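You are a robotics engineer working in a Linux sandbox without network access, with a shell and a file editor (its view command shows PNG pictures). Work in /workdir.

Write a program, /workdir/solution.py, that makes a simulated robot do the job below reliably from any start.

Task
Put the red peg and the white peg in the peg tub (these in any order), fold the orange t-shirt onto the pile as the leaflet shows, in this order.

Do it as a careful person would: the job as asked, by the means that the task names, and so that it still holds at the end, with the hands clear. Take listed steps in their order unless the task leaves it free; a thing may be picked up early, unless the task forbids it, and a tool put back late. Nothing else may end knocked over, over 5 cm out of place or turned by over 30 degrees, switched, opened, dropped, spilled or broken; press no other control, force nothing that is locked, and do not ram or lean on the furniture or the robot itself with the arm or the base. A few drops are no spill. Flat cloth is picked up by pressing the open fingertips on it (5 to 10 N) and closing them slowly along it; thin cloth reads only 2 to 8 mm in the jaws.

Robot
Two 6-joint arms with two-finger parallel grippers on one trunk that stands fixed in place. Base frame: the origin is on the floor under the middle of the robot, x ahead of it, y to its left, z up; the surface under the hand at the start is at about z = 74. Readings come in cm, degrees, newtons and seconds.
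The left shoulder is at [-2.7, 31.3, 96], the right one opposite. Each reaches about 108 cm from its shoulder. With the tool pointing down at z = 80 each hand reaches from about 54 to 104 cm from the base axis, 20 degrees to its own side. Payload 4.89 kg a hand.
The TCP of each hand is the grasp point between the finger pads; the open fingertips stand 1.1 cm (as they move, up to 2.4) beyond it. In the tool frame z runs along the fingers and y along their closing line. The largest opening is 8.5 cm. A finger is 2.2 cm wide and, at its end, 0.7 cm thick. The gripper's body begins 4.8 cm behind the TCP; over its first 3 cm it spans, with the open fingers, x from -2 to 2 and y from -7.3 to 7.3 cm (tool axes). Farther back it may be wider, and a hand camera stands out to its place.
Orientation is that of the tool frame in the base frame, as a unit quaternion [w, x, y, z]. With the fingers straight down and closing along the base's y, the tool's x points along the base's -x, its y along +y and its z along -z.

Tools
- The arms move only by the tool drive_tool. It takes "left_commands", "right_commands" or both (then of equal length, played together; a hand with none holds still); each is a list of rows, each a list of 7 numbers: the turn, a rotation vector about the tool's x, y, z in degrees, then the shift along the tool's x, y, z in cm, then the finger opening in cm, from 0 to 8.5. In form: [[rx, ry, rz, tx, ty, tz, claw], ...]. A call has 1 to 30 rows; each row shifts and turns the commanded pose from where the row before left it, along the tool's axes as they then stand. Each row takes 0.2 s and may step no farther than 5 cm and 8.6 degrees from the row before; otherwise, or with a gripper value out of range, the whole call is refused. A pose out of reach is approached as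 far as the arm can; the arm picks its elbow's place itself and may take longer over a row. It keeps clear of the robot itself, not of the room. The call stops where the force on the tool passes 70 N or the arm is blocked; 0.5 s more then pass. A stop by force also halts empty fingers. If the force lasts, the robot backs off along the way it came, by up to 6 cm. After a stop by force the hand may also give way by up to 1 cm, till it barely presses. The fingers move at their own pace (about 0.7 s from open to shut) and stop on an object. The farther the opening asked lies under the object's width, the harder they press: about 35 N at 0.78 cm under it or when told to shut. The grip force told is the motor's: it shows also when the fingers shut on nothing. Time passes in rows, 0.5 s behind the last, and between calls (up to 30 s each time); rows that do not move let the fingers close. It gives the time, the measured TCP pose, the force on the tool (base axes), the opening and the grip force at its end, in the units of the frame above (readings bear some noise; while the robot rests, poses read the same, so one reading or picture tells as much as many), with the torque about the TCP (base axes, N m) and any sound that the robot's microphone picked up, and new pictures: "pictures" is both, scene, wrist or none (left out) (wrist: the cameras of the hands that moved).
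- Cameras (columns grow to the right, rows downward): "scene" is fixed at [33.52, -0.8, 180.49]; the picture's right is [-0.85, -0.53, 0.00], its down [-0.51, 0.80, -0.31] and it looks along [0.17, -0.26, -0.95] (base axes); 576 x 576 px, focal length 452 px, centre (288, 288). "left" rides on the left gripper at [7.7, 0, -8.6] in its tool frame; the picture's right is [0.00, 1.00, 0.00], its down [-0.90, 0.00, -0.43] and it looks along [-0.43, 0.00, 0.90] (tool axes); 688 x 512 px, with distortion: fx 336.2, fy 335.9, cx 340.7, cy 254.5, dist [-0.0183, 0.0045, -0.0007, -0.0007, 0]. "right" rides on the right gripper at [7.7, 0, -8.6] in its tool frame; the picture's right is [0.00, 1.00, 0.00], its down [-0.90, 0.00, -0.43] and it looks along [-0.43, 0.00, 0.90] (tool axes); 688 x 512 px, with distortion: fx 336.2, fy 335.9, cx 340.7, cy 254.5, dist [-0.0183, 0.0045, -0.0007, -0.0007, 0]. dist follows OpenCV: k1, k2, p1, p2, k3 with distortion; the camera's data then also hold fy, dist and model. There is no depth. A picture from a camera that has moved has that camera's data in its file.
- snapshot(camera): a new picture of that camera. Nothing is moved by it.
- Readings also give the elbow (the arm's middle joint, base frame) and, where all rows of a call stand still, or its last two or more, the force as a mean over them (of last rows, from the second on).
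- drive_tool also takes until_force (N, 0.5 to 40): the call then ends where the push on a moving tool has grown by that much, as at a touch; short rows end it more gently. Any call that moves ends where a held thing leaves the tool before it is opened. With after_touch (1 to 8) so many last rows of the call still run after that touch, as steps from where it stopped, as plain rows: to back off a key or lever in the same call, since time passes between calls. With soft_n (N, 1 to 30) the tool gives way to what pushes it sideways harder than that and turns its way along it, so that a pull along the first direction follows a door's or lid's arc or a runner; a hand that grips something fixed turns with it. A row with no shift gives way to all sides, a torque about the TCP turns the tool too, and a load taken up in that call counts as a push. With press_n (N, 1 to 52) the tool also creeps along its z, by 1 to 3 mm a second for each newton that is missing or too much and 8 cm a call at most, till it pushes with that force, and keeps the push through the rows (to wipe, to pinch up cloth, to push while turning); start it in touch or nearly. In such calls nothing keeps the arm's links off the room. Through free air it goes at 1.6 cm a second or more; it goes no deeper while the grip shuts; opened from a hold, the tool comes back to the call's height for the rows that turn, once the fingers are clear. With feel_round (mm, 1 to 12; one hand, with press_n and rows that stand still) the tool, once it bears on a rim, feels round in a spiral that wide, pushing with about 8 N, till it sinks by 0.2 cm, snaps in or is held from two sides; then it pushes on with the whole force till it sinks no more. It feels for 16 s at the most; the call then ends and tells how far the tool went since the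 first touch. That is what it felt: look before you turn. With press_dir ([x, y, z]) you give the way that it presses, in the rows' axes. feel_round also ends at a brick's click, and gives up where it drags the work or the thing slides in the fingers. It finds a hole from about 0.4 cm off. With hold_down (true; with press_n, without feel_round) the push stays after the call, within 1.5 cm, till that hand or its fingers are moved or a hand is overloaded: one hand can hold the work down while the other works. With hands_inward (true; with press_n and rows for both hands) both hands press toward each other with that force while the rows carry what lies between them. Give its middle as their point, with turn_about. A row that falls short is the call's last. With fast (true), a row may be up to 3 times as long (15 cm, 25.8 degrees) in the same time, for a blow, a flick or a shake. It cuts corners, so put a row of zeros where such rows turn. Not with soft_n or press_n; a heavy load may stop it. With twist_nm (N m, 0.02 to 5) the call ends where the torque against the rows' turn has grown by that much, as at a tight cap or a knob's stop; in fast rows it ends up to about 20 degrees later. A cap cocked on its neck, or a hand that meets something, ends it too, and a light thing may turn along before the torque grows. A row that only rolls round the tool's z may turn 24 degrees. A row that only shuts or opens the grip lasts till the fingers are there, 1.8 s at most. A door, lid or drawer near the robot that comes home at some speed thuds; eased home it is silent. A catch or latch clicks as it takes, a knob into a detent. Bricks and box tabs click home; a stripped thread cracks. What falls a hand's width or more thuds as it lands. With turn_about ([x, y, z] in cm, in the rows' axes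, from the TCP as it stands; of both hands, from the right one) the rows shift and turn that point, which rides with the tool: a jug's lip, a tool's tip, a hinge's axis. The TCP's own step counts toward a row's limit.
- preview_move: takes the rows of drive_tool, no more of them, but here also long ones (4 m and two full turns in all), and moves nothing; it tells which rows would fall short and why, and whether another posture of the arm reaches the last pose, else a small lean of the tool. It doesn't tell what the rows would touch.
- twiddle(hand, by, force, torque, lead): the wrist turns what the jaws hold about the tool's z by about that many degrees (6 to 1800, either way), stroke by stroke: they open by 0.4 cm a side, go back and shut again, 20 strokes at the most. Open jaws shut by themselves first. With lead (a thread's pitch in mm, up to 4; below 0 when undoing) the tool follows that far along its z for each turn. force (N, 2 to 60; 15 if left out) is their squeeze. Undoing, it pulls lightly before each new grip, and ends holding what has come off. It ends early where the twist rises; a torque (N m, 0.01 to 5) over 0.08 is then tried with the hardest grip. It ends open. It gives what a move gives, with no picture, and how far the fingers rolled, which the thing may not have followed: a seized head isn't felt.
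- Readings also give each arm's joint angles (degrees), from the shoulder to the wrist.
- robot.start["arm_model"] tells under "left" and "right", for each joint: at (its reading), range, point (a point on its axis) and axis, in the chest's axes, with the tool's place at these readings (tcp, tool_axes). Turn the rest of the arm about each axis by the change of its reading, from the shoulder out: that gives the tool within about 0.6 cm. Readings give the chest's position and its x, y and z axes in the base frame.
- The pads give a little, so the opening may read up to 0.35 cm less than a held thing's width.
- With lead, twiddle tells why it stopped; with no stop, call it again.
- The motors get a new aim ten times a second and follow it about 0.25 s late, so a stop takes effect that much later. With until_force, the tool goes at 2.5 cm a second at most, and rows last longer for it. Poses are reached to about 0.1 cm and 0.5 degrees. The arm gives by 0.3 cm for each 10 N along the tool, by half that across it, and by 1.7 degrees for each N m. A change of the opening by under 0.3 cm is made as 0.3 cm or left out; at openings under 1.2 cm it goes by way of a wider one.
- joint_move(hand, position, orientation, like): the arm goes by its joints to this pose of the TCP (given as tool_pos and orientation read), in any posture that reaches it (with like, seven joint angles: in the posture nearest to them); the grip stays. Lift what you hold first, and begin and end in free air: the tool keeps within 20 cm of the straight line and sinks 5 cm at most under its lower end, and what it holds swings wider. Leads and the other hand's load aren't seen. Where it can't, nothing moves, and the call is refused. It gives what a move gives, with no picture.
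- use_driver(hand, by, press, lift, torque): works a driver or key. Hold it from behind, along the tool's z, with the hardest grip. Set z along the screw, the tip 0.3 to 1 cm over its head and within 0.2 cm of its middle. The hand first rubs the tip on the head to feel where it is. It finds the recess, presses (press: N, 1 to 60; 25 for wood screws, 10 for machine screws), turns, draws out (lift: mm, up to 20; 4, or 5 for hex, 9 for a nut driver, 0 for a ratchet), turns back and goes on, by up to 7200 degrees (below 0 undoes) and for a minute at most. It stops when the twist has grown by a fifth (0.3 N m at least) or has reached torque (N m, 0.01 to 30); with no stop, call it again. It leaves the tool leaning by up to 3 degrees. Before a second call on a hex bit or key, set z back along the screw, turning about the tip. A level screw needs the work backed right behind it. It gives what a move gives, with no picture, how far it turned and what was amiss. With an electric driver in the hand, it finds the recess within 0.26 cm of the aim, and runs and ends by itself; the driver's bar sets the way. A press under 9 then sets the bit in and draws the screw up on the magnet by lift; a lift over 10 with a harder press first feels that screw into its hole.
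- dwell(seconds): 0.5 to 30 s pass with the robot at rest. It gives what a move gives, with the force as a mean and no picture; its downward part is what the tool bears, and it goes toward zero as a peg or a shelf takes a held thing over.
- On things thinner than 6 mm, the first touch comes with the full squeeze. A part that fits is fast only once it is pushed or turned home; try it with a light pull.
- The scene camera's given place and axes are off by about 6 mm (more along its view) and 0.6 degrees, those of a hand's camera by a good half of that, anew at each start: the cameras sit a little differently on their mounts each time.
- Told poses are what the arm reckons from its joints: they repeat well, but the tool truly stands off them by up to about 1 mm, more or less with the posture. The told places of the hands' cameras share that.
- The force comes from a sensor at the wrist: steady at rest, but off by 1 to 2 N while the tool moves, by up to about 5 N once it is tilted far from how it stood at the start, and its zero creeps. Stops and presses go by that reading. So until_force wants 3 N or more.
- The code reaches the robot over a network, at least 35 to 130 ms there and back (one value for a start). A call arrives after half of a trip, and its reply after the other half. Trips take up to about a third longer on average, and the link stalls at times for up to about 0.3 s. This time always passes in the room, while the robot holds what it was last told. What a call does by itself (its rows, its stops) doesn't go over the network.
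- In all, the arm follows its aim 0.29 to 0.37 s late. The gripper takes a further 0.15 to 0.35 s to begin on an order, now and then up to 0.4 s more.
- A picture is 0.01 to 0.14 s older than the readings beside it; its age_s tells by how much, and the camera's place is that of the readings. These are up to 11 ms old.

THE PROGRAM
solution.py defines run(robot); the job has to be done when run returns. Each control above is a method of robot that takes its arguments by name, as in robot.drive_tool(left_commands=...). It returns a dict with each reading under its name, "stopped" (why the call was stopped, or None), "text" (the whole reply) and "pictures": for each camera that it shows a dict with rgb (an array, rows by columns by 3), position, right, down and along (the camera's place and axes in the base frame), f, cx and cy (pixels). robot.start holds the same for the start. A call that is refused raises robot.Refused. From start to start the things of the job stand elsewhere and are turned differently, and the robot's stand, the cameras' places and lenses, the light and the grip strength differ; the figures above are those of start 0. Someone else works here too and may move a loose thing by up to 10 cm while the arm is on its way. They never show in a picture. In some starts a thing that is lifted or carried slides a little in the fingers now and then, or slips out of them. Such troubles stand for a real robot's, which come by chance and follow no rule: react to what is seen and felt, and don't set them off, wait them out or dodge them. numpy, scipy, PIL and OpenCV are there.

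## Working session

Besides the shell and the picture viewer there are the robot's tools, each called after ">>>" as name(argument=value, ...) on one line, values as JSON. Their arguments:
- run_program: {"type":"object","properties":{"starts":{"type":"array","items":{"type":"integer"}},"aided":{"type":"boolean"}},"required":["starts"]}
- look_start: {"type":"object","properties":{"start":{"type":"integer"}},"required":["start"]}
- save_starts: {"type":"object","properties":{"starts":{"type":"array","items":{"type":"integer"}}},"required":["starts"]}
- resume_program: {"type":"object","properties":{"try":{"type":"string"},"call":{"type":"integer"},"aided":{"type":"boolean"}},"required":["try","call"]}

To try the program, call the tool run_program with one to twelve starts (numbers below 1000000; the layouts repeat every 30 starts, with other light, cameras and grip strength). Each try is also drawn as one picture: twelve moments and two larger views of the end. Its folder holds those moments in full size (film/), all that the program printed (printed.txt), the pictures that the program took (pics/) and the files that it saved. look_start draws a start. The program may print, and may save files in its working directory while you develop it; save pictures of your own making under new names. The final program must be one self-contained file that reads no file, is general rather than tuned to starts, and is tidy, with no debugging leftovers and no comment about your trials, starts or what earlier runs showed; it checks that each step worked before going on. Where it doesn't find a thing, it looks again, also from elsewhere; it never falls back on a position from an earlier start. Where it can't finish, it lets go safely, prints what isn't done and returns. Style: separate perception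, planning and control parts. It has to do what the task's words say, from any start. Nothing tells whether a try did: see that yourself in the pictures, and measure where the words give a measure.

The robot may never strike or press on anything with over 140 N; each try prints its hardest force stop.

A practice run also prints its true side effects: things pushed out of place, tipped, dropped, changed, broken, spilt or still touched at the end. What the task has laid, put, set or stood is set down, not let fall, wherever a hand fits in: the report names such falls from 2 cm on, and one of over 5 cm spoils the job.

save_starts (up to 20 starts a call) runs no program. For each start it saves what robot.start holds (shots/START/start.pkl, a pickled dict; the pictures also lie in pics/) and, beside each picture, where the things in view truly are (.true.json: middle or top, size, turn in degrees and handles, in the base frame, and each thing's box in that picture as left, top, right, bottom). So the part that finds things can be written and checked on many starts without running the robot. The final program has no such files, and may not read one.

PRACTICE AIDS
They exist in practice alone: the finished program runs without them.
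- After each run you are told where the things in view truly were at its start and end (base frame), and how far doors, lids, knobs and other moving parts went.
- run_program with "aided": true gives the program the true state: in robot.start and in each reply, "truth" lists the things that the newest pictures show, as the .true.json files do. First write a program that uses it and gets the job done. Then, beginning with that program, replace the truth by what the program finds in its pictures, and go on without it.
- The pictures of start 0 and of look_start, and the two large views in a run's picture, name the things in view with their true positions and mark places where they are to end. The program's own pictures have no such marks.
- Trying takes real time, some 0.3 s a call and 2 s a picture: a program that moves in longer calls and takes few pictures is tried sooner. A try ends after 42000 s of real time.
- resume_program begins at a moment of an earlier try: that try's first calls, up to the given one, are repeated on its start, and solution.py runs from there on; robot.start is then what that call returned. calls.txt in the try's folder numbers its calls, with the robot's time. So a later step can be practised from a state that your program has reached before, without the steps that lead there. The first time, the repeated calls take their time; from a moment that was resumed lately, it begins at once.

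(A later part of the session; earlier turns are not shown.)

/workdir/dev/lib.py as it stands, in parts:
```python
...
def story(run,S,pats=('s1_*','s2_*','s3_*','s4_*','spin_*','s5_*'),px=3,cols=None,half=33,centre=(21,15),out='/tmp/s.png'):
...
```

View /tmp/s.png

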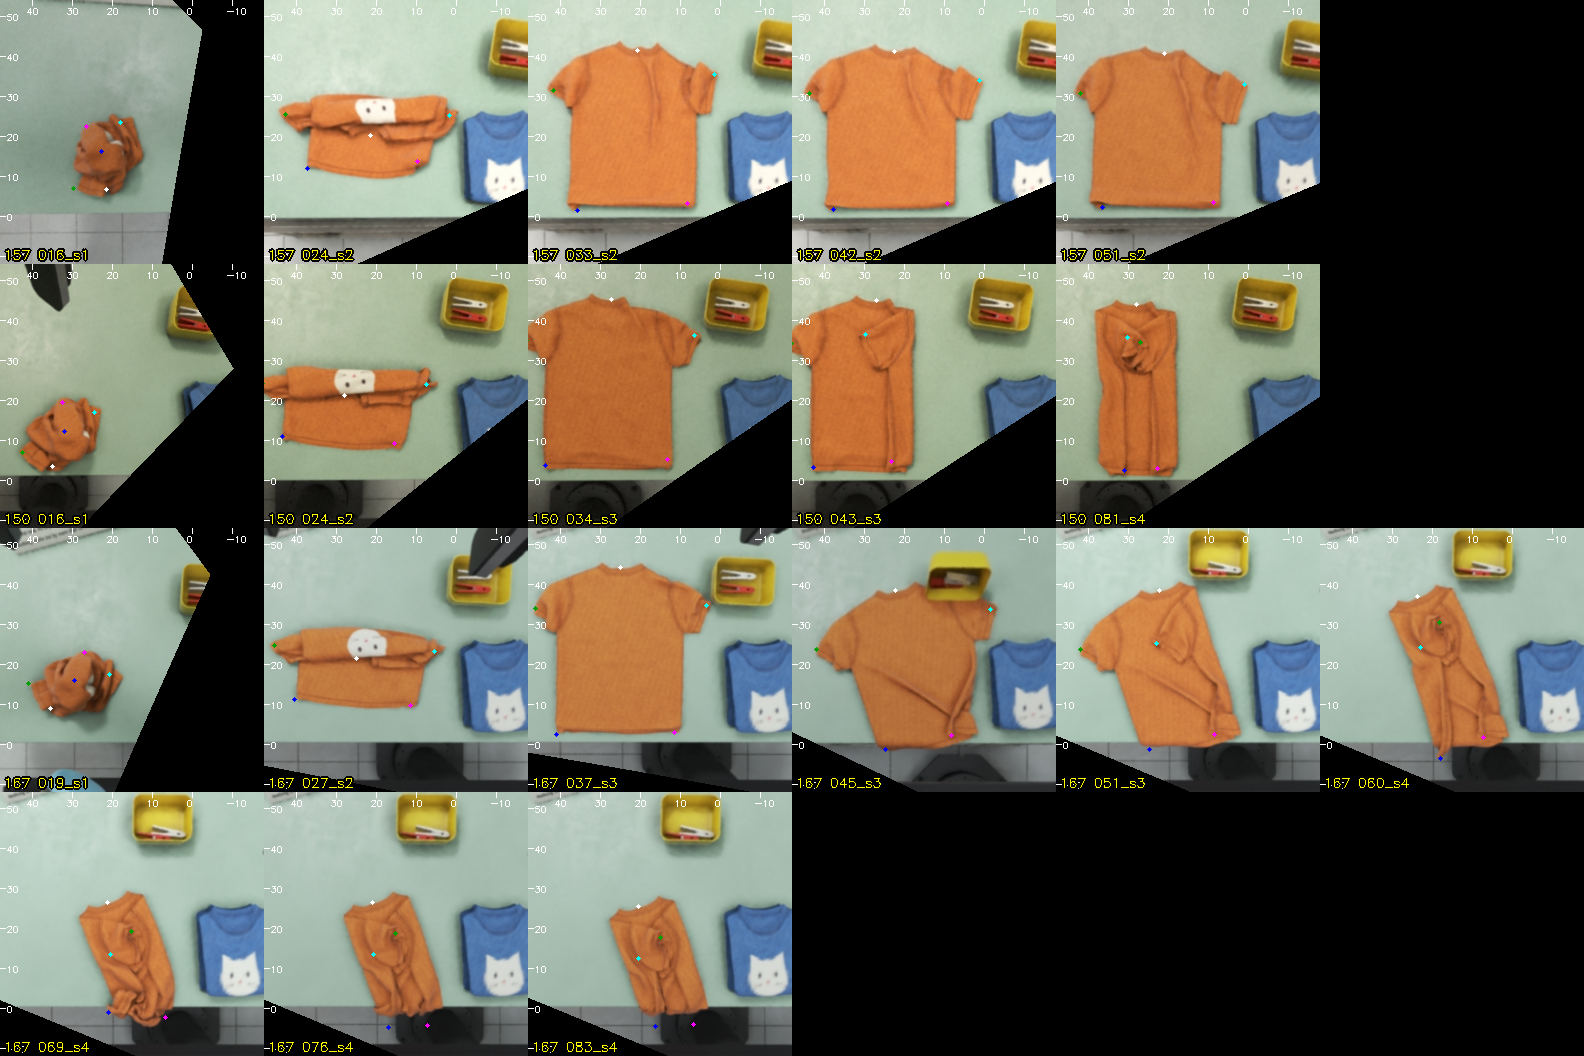

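```bash
cd /workdir; cat > /tmp/a.py <<'E'
from lib import *
story(13,[152,168,175,151],pats=('s3_*','s3t_*','s4_*','s5_*','s6_*'),px=4,cols=7,half=30,centre=(21,10))
story(13,[179,170,163,164],pats=('s3_*','s3t_*','s4_*','s5_*','s6_*'),px=4,cols=7,half=30,centre=(21,10),out='/tmp/s2.png')
E
dev/py /tmp/a.py;  for s in 152 168 175 151; do echo "=== $s"; grep -vE "^  t=|picture|PEG|plan peg|truth|PILE" runs/013_start$s/log.txt | cut -c1-170; grep truth runs/013_start$s/log.txt | tail -1; done
```

```text
=== 152
LAYOUT 2 {'side': -1, 'gap': 5, 'pre': -1.3} frame -45.0 arms [[-61.8, -25.8], [-2.4, -85.2]]
   plan s1 2.5 cost 38.6 pen 11 {'l': [5.9, 26.2, 210.4], 'r': [16.2, 10.4, 210.4]} 2.3s
   plan s2 2.5 cost 209.5 pen 18 {'l': [9.6, 35.8, 176.0], 'r': [7.8, 10.1, 176.0]} 4.0s
   plan s2 2.5 NONE 1.6s
MEAS s3 [2.2, 24.1] 0.9 len 42.5 
     left [15.9, 15.6, 15.6, 15.7, 15.6, 15.6, 16.7, 20.6, 19.6, 16.5] 
     right [-14.9, -15.2, -15.5, -15.7, -16.0, -16.2, -19.1, -22.0, -20.0, -14.7]
   plan s3 2.5 cost 38.4 pen 12 {'r': [29.4, 5.6, 270.9], 'l': [4.6, 10.0, 270.9]} 13.1s
MEAS s3 [0.7, 13.2] 5.3 len 43.3 
     left [16.2, 15.6, 15.6, 15.7, 15.7, 15.5, 18.3, 21.8, 23.6, 17.2, 8.0] 
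     right [-7.1, -6.9, -6.9, -6.9, -7.0, -7.0, -7.2, -7.4, -8.1, -8.3, -5.8]
MEAS s3t [0.5, 13.3] 5.0 len 43.4 
     left [16.1, 15.7, 15.6, 15.6, 15.7, 15.5, 17.1, 21.8, 23.7, 17.7, 8.3] 
     right [-7.2, -7.0, -6.9, -6.9, -7.0, -7.0, -7.0, -7.3, -7.9, -8.4, -5.9]
MEAS s3 [0.5, 13.2] 5.3 len 43.5 
     left [16.1, 15.8, 15.6, 15.6, 15.7, 15.7, 16.1, 21.7, 23.6, 18.2, 8.2] 
     right [-7.2, -7.0, -6.9, -6.9, -7.0, -7.0, -7.0, -7.4, -8.0, -8.5, -6.0]
   plan s3 2.5 cost 108.3 pen 96 {'l': [22.4, 30.1, 95.3]} 3.0s
MEAS s3 [1.0, 14.4] 2.5 len 42.3 
     left [12.1, 14.6, 12.2, 11.4, 10.1, 15.7, 15.7, 14.8, 13.6, 11.4] 
     right [-7.1, -7.1, -7.0, -7.0, -7.0, -7.1, -6.9, -7.1, -7.7, -7.6]
   plan s3 2.5 cost 76.4 pen 60 {'l': [24.2, 30.6, 92.5]} 0.8s
MEAS s3 [1.0, 14.3] 2.5 len 42.5 
     left [11.5, 14.7, 12.3, 11.2, 9.6, 8.4, 8.5, 9.1, 9.5, 9.3] 
     right [-6.9, -6.9, -7.1, -7.1, -7.0, -7.0, -7.0, -7.2, -7.5, -7.7]
   plan s3 2.5 cost 2.4 pen 0 {'l': [5.7, 28.7, 92.5]} 0.4s
MEAS s3 [-0.2, 14.1] 3.1 len 43.6 
     left [9.3, 9.7, 9.9, 10.0, 9.8, 9.8, 10.4, 10.2, 10.8, 10.7, 8.5] 
     right [-7.2, -7.0, -7.0, -7.0, -7.0, -7.0, -7.3, -7.3, -7.5, -8.1, -6.5]
MEAS s3t [-0.2, 14.1] 3.1 len 43.6 
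     left [9.3, 9.7, 10.0, 10.0, 9.8, 9.6, 10.4, 10.2, 10.7, 10.7, 8.5] 
     right [-7.2, -7.0, -7.0, -7.0, -7.0, -7.1, -7.3, -7.3, -7.5, -8.1, -6.5]
   plan s3t 2.5 cost 32.8 pen 0.0 {'l': [33.2, 24.7, 93.1]} 0.2s
   TEXT time: 288.6
left_tool_pos: [108.04, 10.96, 76.78]
left_orientation: [0.422, 0.249, 0.863, -0.122]
left_wrist_force: [1.0, -0.1, 2.8]
left_mean force: [1.25, 0.22, 2.39]
left_wrist_torque: [-0.02, 0.14, -0.18]
left_width: 1.23
left_grip_force: 0.4
left_joint angles: [4.9, 96.3, 0.0, 4.3, 149.5, 68.8, -17.5]
left_elbow: [48.01, 37.71, 91.3]
left hand out of reach, approached as far as the arm can: r
MEAS s3t [0.2, 14.4] 2.1 len 43.2 
     left [9.4, 9.7, 9.9, 10.0, 9.9, 9.3, 10.4, 9.2, 7.7, 8.7, 6.8] 
     right [-7.2, -6.9, -6.9, -7.0, -7.0, -7.1, -7.1, -7.0, -7.2, -7.5, -5.6]
MEAS s4 [0.2, 15.9] 1.4 len 43.3 
     left [7.9, 8.2, 8.5, 8.6, 8.3, 7.8, 8.9, 8.0, 6.5, 7.6, 5.7] 
     right [-8.7, -8.6, -8.5, -8.4, -8.3, -8.4, -8.3, -8.2, -8.3, -8.6, -6.7]
   plan s4 2.5 cost 23.2 pen 0.0 {'l': [1.0, 21.8, 181.4], 'r': [1.2, 9.2, 181.4]} 3.3s
MEAS s4 [7.0, 17.9] -5.2 len 21.3 
     left [9.3, 9.2, 9.2, 9.4, 9.9] 
     right [-9.2, -9.3, -9.3, -9.5, -9.2]
MEAS s5 up False off [4.7, 26.5] -10.1 len 21.4 misfit 29.1  
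     left [9.4, 9.6, 9.7, 9.6, 9.7] 
     right [-9.4, -9.5, -9.6, -9.7, -9.3]
   plan s5 2.5 cost 28.8 pen 0.0 {'l': [9.2, 9.2, -94.7], 'r': [21.5, 7.8, -94.7]} 18.2s
MEAS s5 up True off [-1.1, -0.7] -11.8 len 20.7 misfit 4.3 ['its size is not that of the pile', 'its edges are off those of the pile', 'it is not square'] 
     left [9.4, 9.8, 10.5, 10.9, 10.3] 
     right [-9.2, -9.9, -10.5, -11.1, -9.8]
MEAS s6 up True off [-1.1, -0.7] -11.8 len 20.7 misfit 4.3 ['its size is not that of the pile', 'its edges are off those of the pile', 'it is not square'] 
     left [9.4, 9.8, 10.5, 10.9, 10.3] 
     right [-9.2, -9.9, -10.5, -11.1, -9.8]
   plan s6 2.5 cost 42.6 pen 40 {'r': [23.5, -11.7, -6.4]} 0.7s
MEAS s6 up True off [-0.8, -0.5] -9.3 len 21.3 misfit 3.3 ['its size is not that of the pile', 'its edges are off those of the pile'] 
     left [9.4, 9.7, 10.2, 10.4, 10.3] 
     right [-9.2, -9.8, -10.1, -10.5, -10.4]
   plan s6 2.5 cost 42.6 pen 40 {'r': [24.2, -11.1, -3.9]} 0.7s
squaring the shirt: the fingers did not get the cloth
MEAS s6 up True off [-0.9, -0.4] -8.6 len 21.5 misfit 3.1 ['its size is not that of the pile'] 
     left [9.4, 9.8, 10.0, 10.5, 10.3] 
     right [-9.1, -9.6, -10.2, -10.4, -10.4]
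Not done: fold the shirt onto the pile (the shirt is folded, but its size is not that of the pile).
END
   truth s6 {'centre': [12.8, -9.4, 5.2], 'corners': [[24.7, -2.4, 3.8], [5.7, 0.2, 5.0], [3.0, -18.4, 4.8], [21.2, -21.3, 4.5]], 'top_z': 82.2, 'own_corners': [[24.2, -7.7, 4.9], [21.9, -19.2, 5.2], [9.4, -14.3, 4.5], [14.2, -2.1, 4.6]], 'lies_open': 0.29, 'neck': [24.0, -8.9, 5.8]}
=== 168
LAYOUT 18 {'side': -1, 'gap': 5, 'pre': -1.3, 'first': 'hem', 'over': (2.5, 1.0)} frame -45.0 arms [[-61.7, -20.7], [-2.3, -80.1]]
stowing the pegs: the peg is not between the fingers
   plan s1 2.5 cost 55.0 pen 4 {'l': [11.7, 32.6, 228.7], 'r': [26.5, 21.0, 228.7]} 2.9s
   TEXT time: 115.6
left_tool_pos: [95.47, 28.06, 76.81]
left_orientation: [0.094, 0.469, 0.877, -0.049]
left_wrist_force: [-1.0, -0.2, 7.4]
left_mean force: [-0.83, -0.17, 6.2]
left_wrist_torque: [0.04, 0.03, 0.0]
left_width: 2.04
left_grip_force: 0.8
left_joint angles: [-2.4, 67.4, 0.0, 42.0, 115.9, 79.6, -58.2]
left_elbow: [45.2, 43.01, 112.29]
right_tool_pos: [97.44, 8.61, 76.66]
right_orientation: [0
   plan s1 2.5 cost 54.0 pen 4 {'l': [12.0, 32.8, 231.5], 'r': [27.0, 21.9, 231.5]} 3.6s
   plan s2 2.5 cost 135.5 pen 5 {'l': [9.6, 37.8, 178.0], 'r': [8.7, 13.5, 178.0]} 5.2s
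   plan s2 2.5 NONE 1.8s
MEAS s3 [2.2, 24.0] 2.8 len 41.8 
     left [15.4, 15.2, 15.2, 15.7, 15.5, 15.3, 15.9, 17.3, 17.9, 15.7] 
     right [-14.6, -14.6, -15.0, -15.6, -15.6, -15.4, -20.0, -21.4, -19.6, -11.1]
   plan s3 2.5 cost 18.6 pen 0 {'r': [34.7, 4.5, 272.8], 'l': [5.1, 10.3, 272.8]} 5.0s
MEAS s3 [0.1, 12.6] 12.6 len 43.0 
     left [15.2, 15.5, 15.3, 15.5, 15.4, 15.4, 15.3, 16.6, 17.6, 17.3, 5.8] 
     right [-7.9, -9.4, -9.3, -10.0, -10.5, -11.0, -11.4, -12.3, -13.4, -13.6, 0.9]
   plan s3 2.5 cost 22.4 pen 0 {'r': [38.8, 8.0, 282.6]} 1.7s
MEAS s3 [0.5, 12.6] 12.4 len 43.1 
     left [15.6, 15.3, 15.4, 15.5, 15.4, 15.4, 15.4, 16.7, 17.7, 17.4, 6.5] 
     right [-7.9, -9.5, -9.2, -9.7, -10.0, -10.1, -9.9, -9.5, -8.3, -7.1, -6.0]
MEAS s3t [0.5, 12.6] 12.5 len 43.1 
     left [15.6, 15.4, 15.3, 15.5, 15.4, 15.4, 15.3, 16.7, 17.8, 17.4, 6.5] 
     right [-7.9, -9.6, -9.3, -9.8, -10.0, -10.1, -9.9, -9.5, -8.4, -7.2, -6.0]
MEAS s3 [0.4, 13.4] 9.4 len 42.9 
     left [14.8, 14.8, 15.1, 15.5, 15.6, 15.8, 16.1, 17.8, 18.6, 17.8] 
     right [-8.5, -10.1, -9.4, -9.7, -9.8, -9.8, -9.4, -8.7, -7.5, -6.0]
   plan s3 2.5 cost 61.9 pen 60 {'l': [1.3, 27.9, 99.4]} 2.6s
MEAS s3 [-0.7, 12.6] 11.0 len 43.3 
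     left [8.1, 8.7, 9.4, 10.3, 10.9, 11.3, 13.2, 16.5, 18.3, 15.8, 8.1] 
     right [-8.9, -10.4, -9.4, -9.8, -9.8, -9.8, -9.6, -9.0, -8.3, -6.9, -5.8]
   plan s3 2.5 cost 31.8 pen 12 {'l': [27.2, 34.8, 101.0]} 0.6s
MEAS s3 [-0.7, 12.7] 10.2 len 43.2 
     left [8.2, 8.9, 10.0, 10.5, 10.5, 10.1, 9.4, 8.7, 8.4, 8.1, 7.7] 
     right [-8.9, -10.4, -9.3, -9.7, -9.7, -9.8, -9.6, -9.2, -8.3, -7.0, -5.7]
MEAS s3t [-0.8, 12.7] 9.8 len 43.3 
     left [8.1, 8.8, 10.0, 10.5, 10.4, 10.2, 9.5, 8.8, 8.5, 8.2, 7.9] 
     right [-9.0, -10.6, -9.3, -9.6, -9.8, -9.8, -9.6, -9.1, -8.2, -6.9, -5.7]
   plan s3t 2.5 cost 0.7 pen 0.0 {'l': [13.6, 23.8, 99.8]} 0.3s
MEAS s3t [-0.6, 13.3] 8.6 len 42.9 
     left [7.7, 8.1, 8.3, 7.5, 7.5, 8.5, 8.7, 8.7, 8.9, 8.8] 
     right [-8.9, -10.3, -9.3, -9.7, -9.7, -9.7, -9.4, -8.9, -7.8, -6.2]
MEAS s4 [-0.5, 11.9] 11.0 len 42.9 
     left [8.6, 9.2, 9.3, 8.7, 7.6, 9.1, 9.0, 8.8, 8.9, 8.7] 
     right [-7.6, -9.2, -8.5, -8.9, -9.1, -9.2, -9.0, -8.7, -7.9, -6.4]
   plan s4 2.5 cost 13.3 pen 0.0 {'l': [0.3, 19.2, 191.0], 'r': [1.4, 6.3, 191.0]} 1.9s
MEAS s4 [5.8, 12.9] 16.5 len 23.8 
     left [10.3, 10.1, 9.7, 9.2, 9.0, 5.5] 
     right [-9.7, -10.0, -10.0, -9.4, -8.7, -7.8]
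MEAS s5 up False off [-0.4, 27.0] 21.9 len 23.8 misfit 32.1  
     left [10.4, 10.2, 9.9, 9.5, 9.0, 6.1] 
     right [-9.8, -10.2, -10.2, -9.5, -8.8, -7.9]
   plan s5 2.5 cost 17.5 pen 0.0 {'l': [11.2, 5.0, -73.7], 'r': [25.1, 10.5, -73.7]} 9.4s
MEAS s5 up True off [-0.1, 0.6] -2.9 len 22.2 misfit 1.3 [] 
     left [9.2, 9.6, 10.2, 10.2, 9.1] 
     right [-9.3, -9.7, -9.9, -10.1, -9.7]
MEAS s6 up True off [-0.1, 0.6] -2.8 len 22.2 misfit 1.3 [] 
     left [9.2, 9.6, 10.2, 10.2, 9.1] 
     right [-9.4, -9.7, -10.1, -10.1, -9.7]
END
   truth s6 {'centre': [13.1, -8.9, 5.0], 'corners': [[24.9, -3.1, 5.3], [4.4, 0.7, 4.1], [2.2, -16.7, 4.4], [23.1, -18.6, 4.7]], 'top_z': 81.6, 'own_corners': [[22.6, -6.5, 5.4], [20.8, -18.1, 5.5], [15.8, -14.8, 5.5], [17.3, -8.3, 4.7]], 'lies_open': 0.3, 'neck': [24.5, -9.7, 4.3]}
=== 175
LAYOUT 25 {'side': -1, 'gap': 5, 'pre': -1.3, 'places': [6, 10, 0, 3], 'upscoop': 0} frame -45.0 arms [[-66.7, -16.2], [-7.3, -75.6]]
   plan s1 2.5 cost 78.7 pen 60 {'l': [22.1, 28.1, 214.2]} 2.4s
   plan s1 2.5 cost 29.9 pen 8 {'l': [10.1, 34.8, 203.7], 'r': [19.9, 13.4, 203.7]} 3.1s
   plan s2 2.5 cost 154.0 pen 18 {'l': [9.3, 34.4, 178.5], 'r': [8.6, 8.0, 178.5]} 5.1s
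   plan s2 2.5 NONE 1.8s
MEAS s3 [2.2, 25.3] -0.3 len 42.2 
     left [15.8, 16.0, 15.8, 15.8, 15.8, 16.0, 17.3, 18.9, 20.7, 16.7] 
     right [-15.7, -15.0, -15.8, -15.8, -15.8, -16.0, -19.9, -21.9, -20.1, -15.1]
   plan s3 2.5 cost 9.1 pen 0 {'r': [27.2, 6.0, 269.7], 'l': [5.3, 10.8, 269.7]} 5.6s
MEAS s3 [-0.4, 14.6] 0.5 len 42.4 
     left [16.0, 15.8, 15.8, 15.7, 15.7, 16.1, 17.8, 20.6, 23.6, 15.7] 
     right [-10.2, -10.2, -10.0, -9.9, -9.7, -9.5, -9.2, -9.6, -10.0, -10.5]
MEAS s3t [-0.4, 14.6] 0.3 len 42.2 
     left [16.0, 15.8, 15.8, 15.7, 15.7, 15.9, 17.9, 20.7, 23.6, 15.4] 
     right [-10.2, -10.2, -9.8, -9.9, -9.5, -9.5, -9.1, -9.5, -10.0, -10.4]
MEAS s3 [-0.4, 14.1] 3.0 len 42.7 
     left [16.2, 16.3, 15.9, 15.6, 15.4, 15.6, 16.4, 19.2, 22.2, 15.6] 
     right [-9.8, -9.8, -9.8, -9.8, -9.8, -9.8, -9.6, -10.4, -11.0, -11.7]
   plan s3 2.5 cost 85.3 pen 72 {'l': [24.0, 30.2, 93.0]} 2.8s
MEAS s3 [0.8, 15.3] 1.9 len 42.2 
     left [9.8, 13.7, 11.2, 8.2, 7.7, 7.2, 12.4, 11.7, 10.8, 9.4] 
     right [-9.8, -9.9, -9.9, -9.8, -9.9, -9.9, -10.0, -10.7, -11.3, -11.8]
MEAS s3t [0.8, 15.3] 2.1 len 42.2 
     left [9.8, 13.7, 11.3, 8.2, 7.6, 7.1, 12.6, 11.6, 10.7, 9.3] 
     right [-9.8, -9.8, -9.9, -9.8, -9.8, -9.9, -9.9, -10.6, -11.2, -11.7]
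   plan s3t 2.5 cost 0.4 pen 0.0 {'l': [6.9, 26.6, 92.1]} 0.3s
MEAS s3t [1.3, 12.5] 5.6 len 41.4 
     left [1.8, 5.2, 4.4, 5.8, 6.8, 7.5, 13.9, 12.7, 11.7, 9.9] 
     right [-9.7, -9.7, -9.9, -9.9, -9.9, -9.7, -9.6, -10.0, -10.4, -10.8]
   plan s3t 2.5 cost 11.4 pen 0.0 {'l': [26.2, 26.8, 95.6]} 0.3s
MEAS s3t [1.1, 12.6] -2.7 len 41.7 
     left [5.8, 8.2, 6.8, 5.2, 4.6, 3.2, 6.1, 7.9, 9.3, 9.1] 
     right [-9.8, -9.8, -9.8, -9.8, -9.9, -9.7, -9.1, -8.9, -8.5, -8.5]
MEAS s4 [0.7, 10.6] -1.0 len 41.8 
     left [7.8, 9.5, 8.9, 6.8, 6.3, 4.6, 7.2, 8.9, 10.4, 10.2] 
     right [-7.8, -7.9, -8.1, -8.2, -8.3, -8.3, -8.0, -7.7, -7.4, -7.6]
   plan s4 2.5 cost 11.4 pen 0.0 {'l': [3.1, 16.7, 179.0], 'r': [0.5, 4.8, 179.0]} 2.1s
MEAS s4 [5.1, 13.4] -13.8 len 24.5 
     left [7.3, 11.1, 12.3, 11.0, 10.1, 8.4] 
     right [-8.8, -11.4, -10.9, -10.6, -10.3, -10.0]
MEAS s5 up False off [3.5, 22.1] -2.4 len 24.2 misfit 22.9  
     left [9.0, 10.7, 11.7, 12.1, 9.9, 6.7] 
     right [-10.2, -10.9, -11.5, -12.1, -12.7, -8.9]
   plan s5 2.5 cost 10.8 pen 0.0 {'l': [8.1, 1.6, -89.9], 'r': [23.3, -0.6, -89.9]} 9.6s
turning the shirt over: the pinch was stopped: stopped in row 9 (right hand): the held thing left the tool; the commanded pose is now the measured one
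MEAS s5 up False off [3.2, 21.8] 2.0 len 24.7 misfit 22.5  
     left [8.7, 10.5, 11.8, 12.3, 10.0, 6.7] 
     right [-10.0, -10.9, -11.6, -12.4, -12.9, -8.9]
   plan s5 2.5 cost 10.5 pen 0.0 {'l': [8.3, 0.8, -85.5], 'r': [24.1, -0.6, -85.5]} 9.9s
turning the shirt over: the fingers did not get the cloth
MEAS s5 up False off [2.7, 21.5] 1.4 len 24.4 misfit 22.0  
     left [8.1, 10.2, 11.6, 12.1, 9.6, 6.6] 
     right [-10.3, -11.0, -11.5, -12.2, -12.6, -9.5]
   plan s5 2.5 cost 10.8 pen 0.0 {'l': [7.8, 0.4, -86.1], 'r': [23.3, -0.8, -86.1]} 9.5s
turning the shirt over: the fingers did not get the cloth
MEAS s5 up False off [2.1, 20.8] 1.5 len 24.3 misfit 21.2  
     left [7.8, 10.4, 11.7, 12.2, 9.6, 6.9] 
     right [-10.4, -10.9, -11.6, -11.8, -12.3, -10.2]
Not done: fold the shirt onto the pile (turning the shirt over did not work).
END
   truth s5 {'centre': [13.6, 9.1, 1.3], 'corners': [[25.0, -1.7, 0.9], [27.8, 15.5, 0.9], [2.8, 15.5, 2.1], [5.2, -1.0, 1.2]], 'top_z': 78.2, 'own_corners': [[22.1, 8.9, 0.6], [15.8, 22.5, 1.6], [11.6, 19.7, 0.1], [15.1, 4.2, 1.8]], 'lies_open': 0.33, 'neck': [26.8, 10.0, 0.2]}
=== 151
LAYOUT 1 {} frame -45.0 arms [[-55.7, -14.4], [3.7, -73.8]]
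   plan s1 2.5 cost 18.6 pen 0 {'l': [10.3, 38.0, 217.2], 'r': [22.8, 23.6, 217.2]} 2.6s
   plan s2 2.5 cost 80.2 pen 5 {'l': [11.4, 39.3, 178.7], 'r': [10.8, 12.9, 178.7]} 6.5s
   plan s2 2.5 NONE 1.9s
MEAS s3 [1.7, 26.2] -0.7 len 43.6 
     left [15.8, 15.7, 15.5, 15.6, 15.6, 15.5, 15.5, 19.4, 19.8, 17.5, 6.5] 
     right [-16.0, -15.7, -15.7, -15.6, -15.6, -15.5, -15.9, -18.4, -19.8, -18.1, -5.3]
   plan s3 2.5 cost 6.5 pen 0 {'r': [34.4, 6.6, 269.3], 'l': [4.0, 11.2, 269.3]} 7.6s
MEAS s3 [0.5, 11.7] 2.7 len 43.5 
     left [15.9, 15.5, 15.6, 15.6, 15.6, 15.6, 18.6, 21.4, 22.6, 17.9, 7.5] 
     right [-7.9, -8.5, -8.5, -8.5, -8.5, -8.7, -8.6, -9.0, -9.4, -9.2, -5.6]
MEAS s3t [0.5, 11.6] 2.7 len 43.5 
     left [15.9, 15.6, 15.6, 15.6, 15.6, 15.6, 18.2, 21.4, 22.6, 18.0, 7.4] 
     right [-7.9, -8.5, -8.5, -8.5, -8.5, -8.7, -8.6, -9.0, -9.4, -9.2, -5.6]
MEAS s3 [0.5, 11.8] 2.2 len 43.3 
     left [15.8, 15.4, 15.5, 15.5, 15.6, 15.6, 18.7, 21.7, 22.8, 17.8, 7.4] 
     right [-8.0, -8.6, -8.5, -8.5, -8.5, -8.6, -8.6, -8.9, -9.3, -9.0, -5.4]
   plan s3 2.5 cost 71.0 pen 60 {'l': [32.3, 35.5, 92.2]} 22.2s
MEAS s3 [0.7, 11.9] 2.2 len 43.1 
     left [12.2, 12.1, 11.7, 11.2, 10.8, 10.5, 10.1, 10.0, 9.8, 9.5, 5.9] 
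     right [-8.0, -8.6, -8.5, -8.5, -8.4, -8.6, -8.7, -9.3, -9.6, -9.4, -5.1]
MEAS s3t [0.7, 12.0] 1.8 len 43.1 
     left [12.1, 12.0, 11.7, 11.1, 10.8, 10.5, 10.2, 10.0, 9.9, 9.6, 5.8] 
     right [-8.1, -8.4, -8.6, -8.5, -8.4, -8.5, -8.7, -9.2, -9.5, -9.3, -5.0]
   plan s3t 2.5 cost 0.4 pen 0.0 {'l': [4.8, 22.3, 91.8]} 0.4s
MEAS s3t [0.8, 11.3] 3.3 len 42.9 
     left [7.5, 8.5, 9.9, 10.4, 10.4, 10.2, 10.2, 9.9, 9.7, 9.3] 
     right [-8.1, -8.5, -8.5, -8.4, -8.4, -8.7, -8.7, -9.3, -9.6, -9.6]
MEAS s4 [1.2, 12.6] 1.9 len 42.5 
     left [6.5, 7.8, 9.0, 9.5, 9.6, 9.4, 9.5, 9.4, 9.2, 8.9] 
     right [-9.3, -9.7, -9.4, -9.3, -9.1, -9.2, -9.3, -9.9, -10.0, -9.9]
   plan s4 2.5 cost 7.4 pen 0.0 {'l': [2.0, 17.3, 181.9], 'r': [1.4, 5.2, 181.9]} 2.7s
MEAS s4 [4.8, 11.5] 1.1 len 23.8 
     left [10.4, 9.9, 10.0, 9.9, 9.8, 9.0] 
     right [-9.7, -9.9, -10.0, -10.1, -9.8, -6.8]
MEAS s5 up False off [1.8, 21.4] -0.7 len 24.0 misfit 21.7  
     left [10.1, 10.1, 10.1, 9.9, 10.0, 9.2] 
     right [-9.9, -10.1, -10.1, -10.1, -9.8, -8.0]
   plan s5 2.5 cost 45.2 pen 22.5 {'l': [7.7, 21.0, 89.7], 'r': [24.5, 20.8, 44.7]} 4.0s
MEAS s5 up True off [-0.7, 0.3] 10.4 len 22.4 misfit 3.4 ['its size is not that of the pile'] 
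     left [9.2, 9.9, 10.2, 10.4, 9.7] 
     right [-9.7, -9.9, -10.0, -10.2, -10.3]
MEAS s6 up True off [-0.7, 0.3] 10.4 len 22.4 misfit 3.3 ['its size is not that of the pile'] 
     left [9.2, 9.9, 10.2, 10.4, 9.7] 
     right [-9.7, -9.9, -10.0, -10.2, -10.3]
   plan s6 2.5 cost 15.0 pen 0 {'l': [22.4, -1.8, 10.8], 'r': [24.3, -13.7, 10.8]} 15.7s
squaring the shirt: a move was stopped: stopped in row 2 (left hand): the held thing left the tool; the commanded pose is now the measured one
MEAS s6 up True off [-0.8, 0.2] 9.0 len 22.3 misfit 3.0 ['its size is not that of the pile'] 
     left [9.2, 9.8, 10.2, 10.3, 9.7] 
     right [-9.8, -9.9, -10.0, -10.2, -10.3]
   plan s6 2.5 cost 15.0 pen 0 {'l': [22.5, -2.1, 9.4], 'r': [24.3, -13.9, 9.4]} 15.2s
squaring the shirt: the fingers did not get the cloth
MEAS s6 up True off [-0.8, 0.2] 8.5 len 22.3 misfit 2.9 [] 
     left [9.1, 9.7, 10.1, 10.3, 9.5] 
     right [-9.5, -9.7, -10.0, -10.2, -10.2]
END
   truth s6 {'centre': [12.3, -8.6, 5.4], 'corners': [[23.5, -18.2, 5.7], [21.4, 1.4, 2.6], [2.7, -2.1, 3.9], [4.5, -20.3, 6.0]], 'top_z': 82.1, 'own_corners': [[17.7, -1.4, 3.9], [15.4, -9.7, 4.3], [16.8, -7.1, 4.9], [16.9, -7.7, 5.3]], 'lies_open': 0.28, 'neck': [24.3, -8.4, 4.3]}
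```

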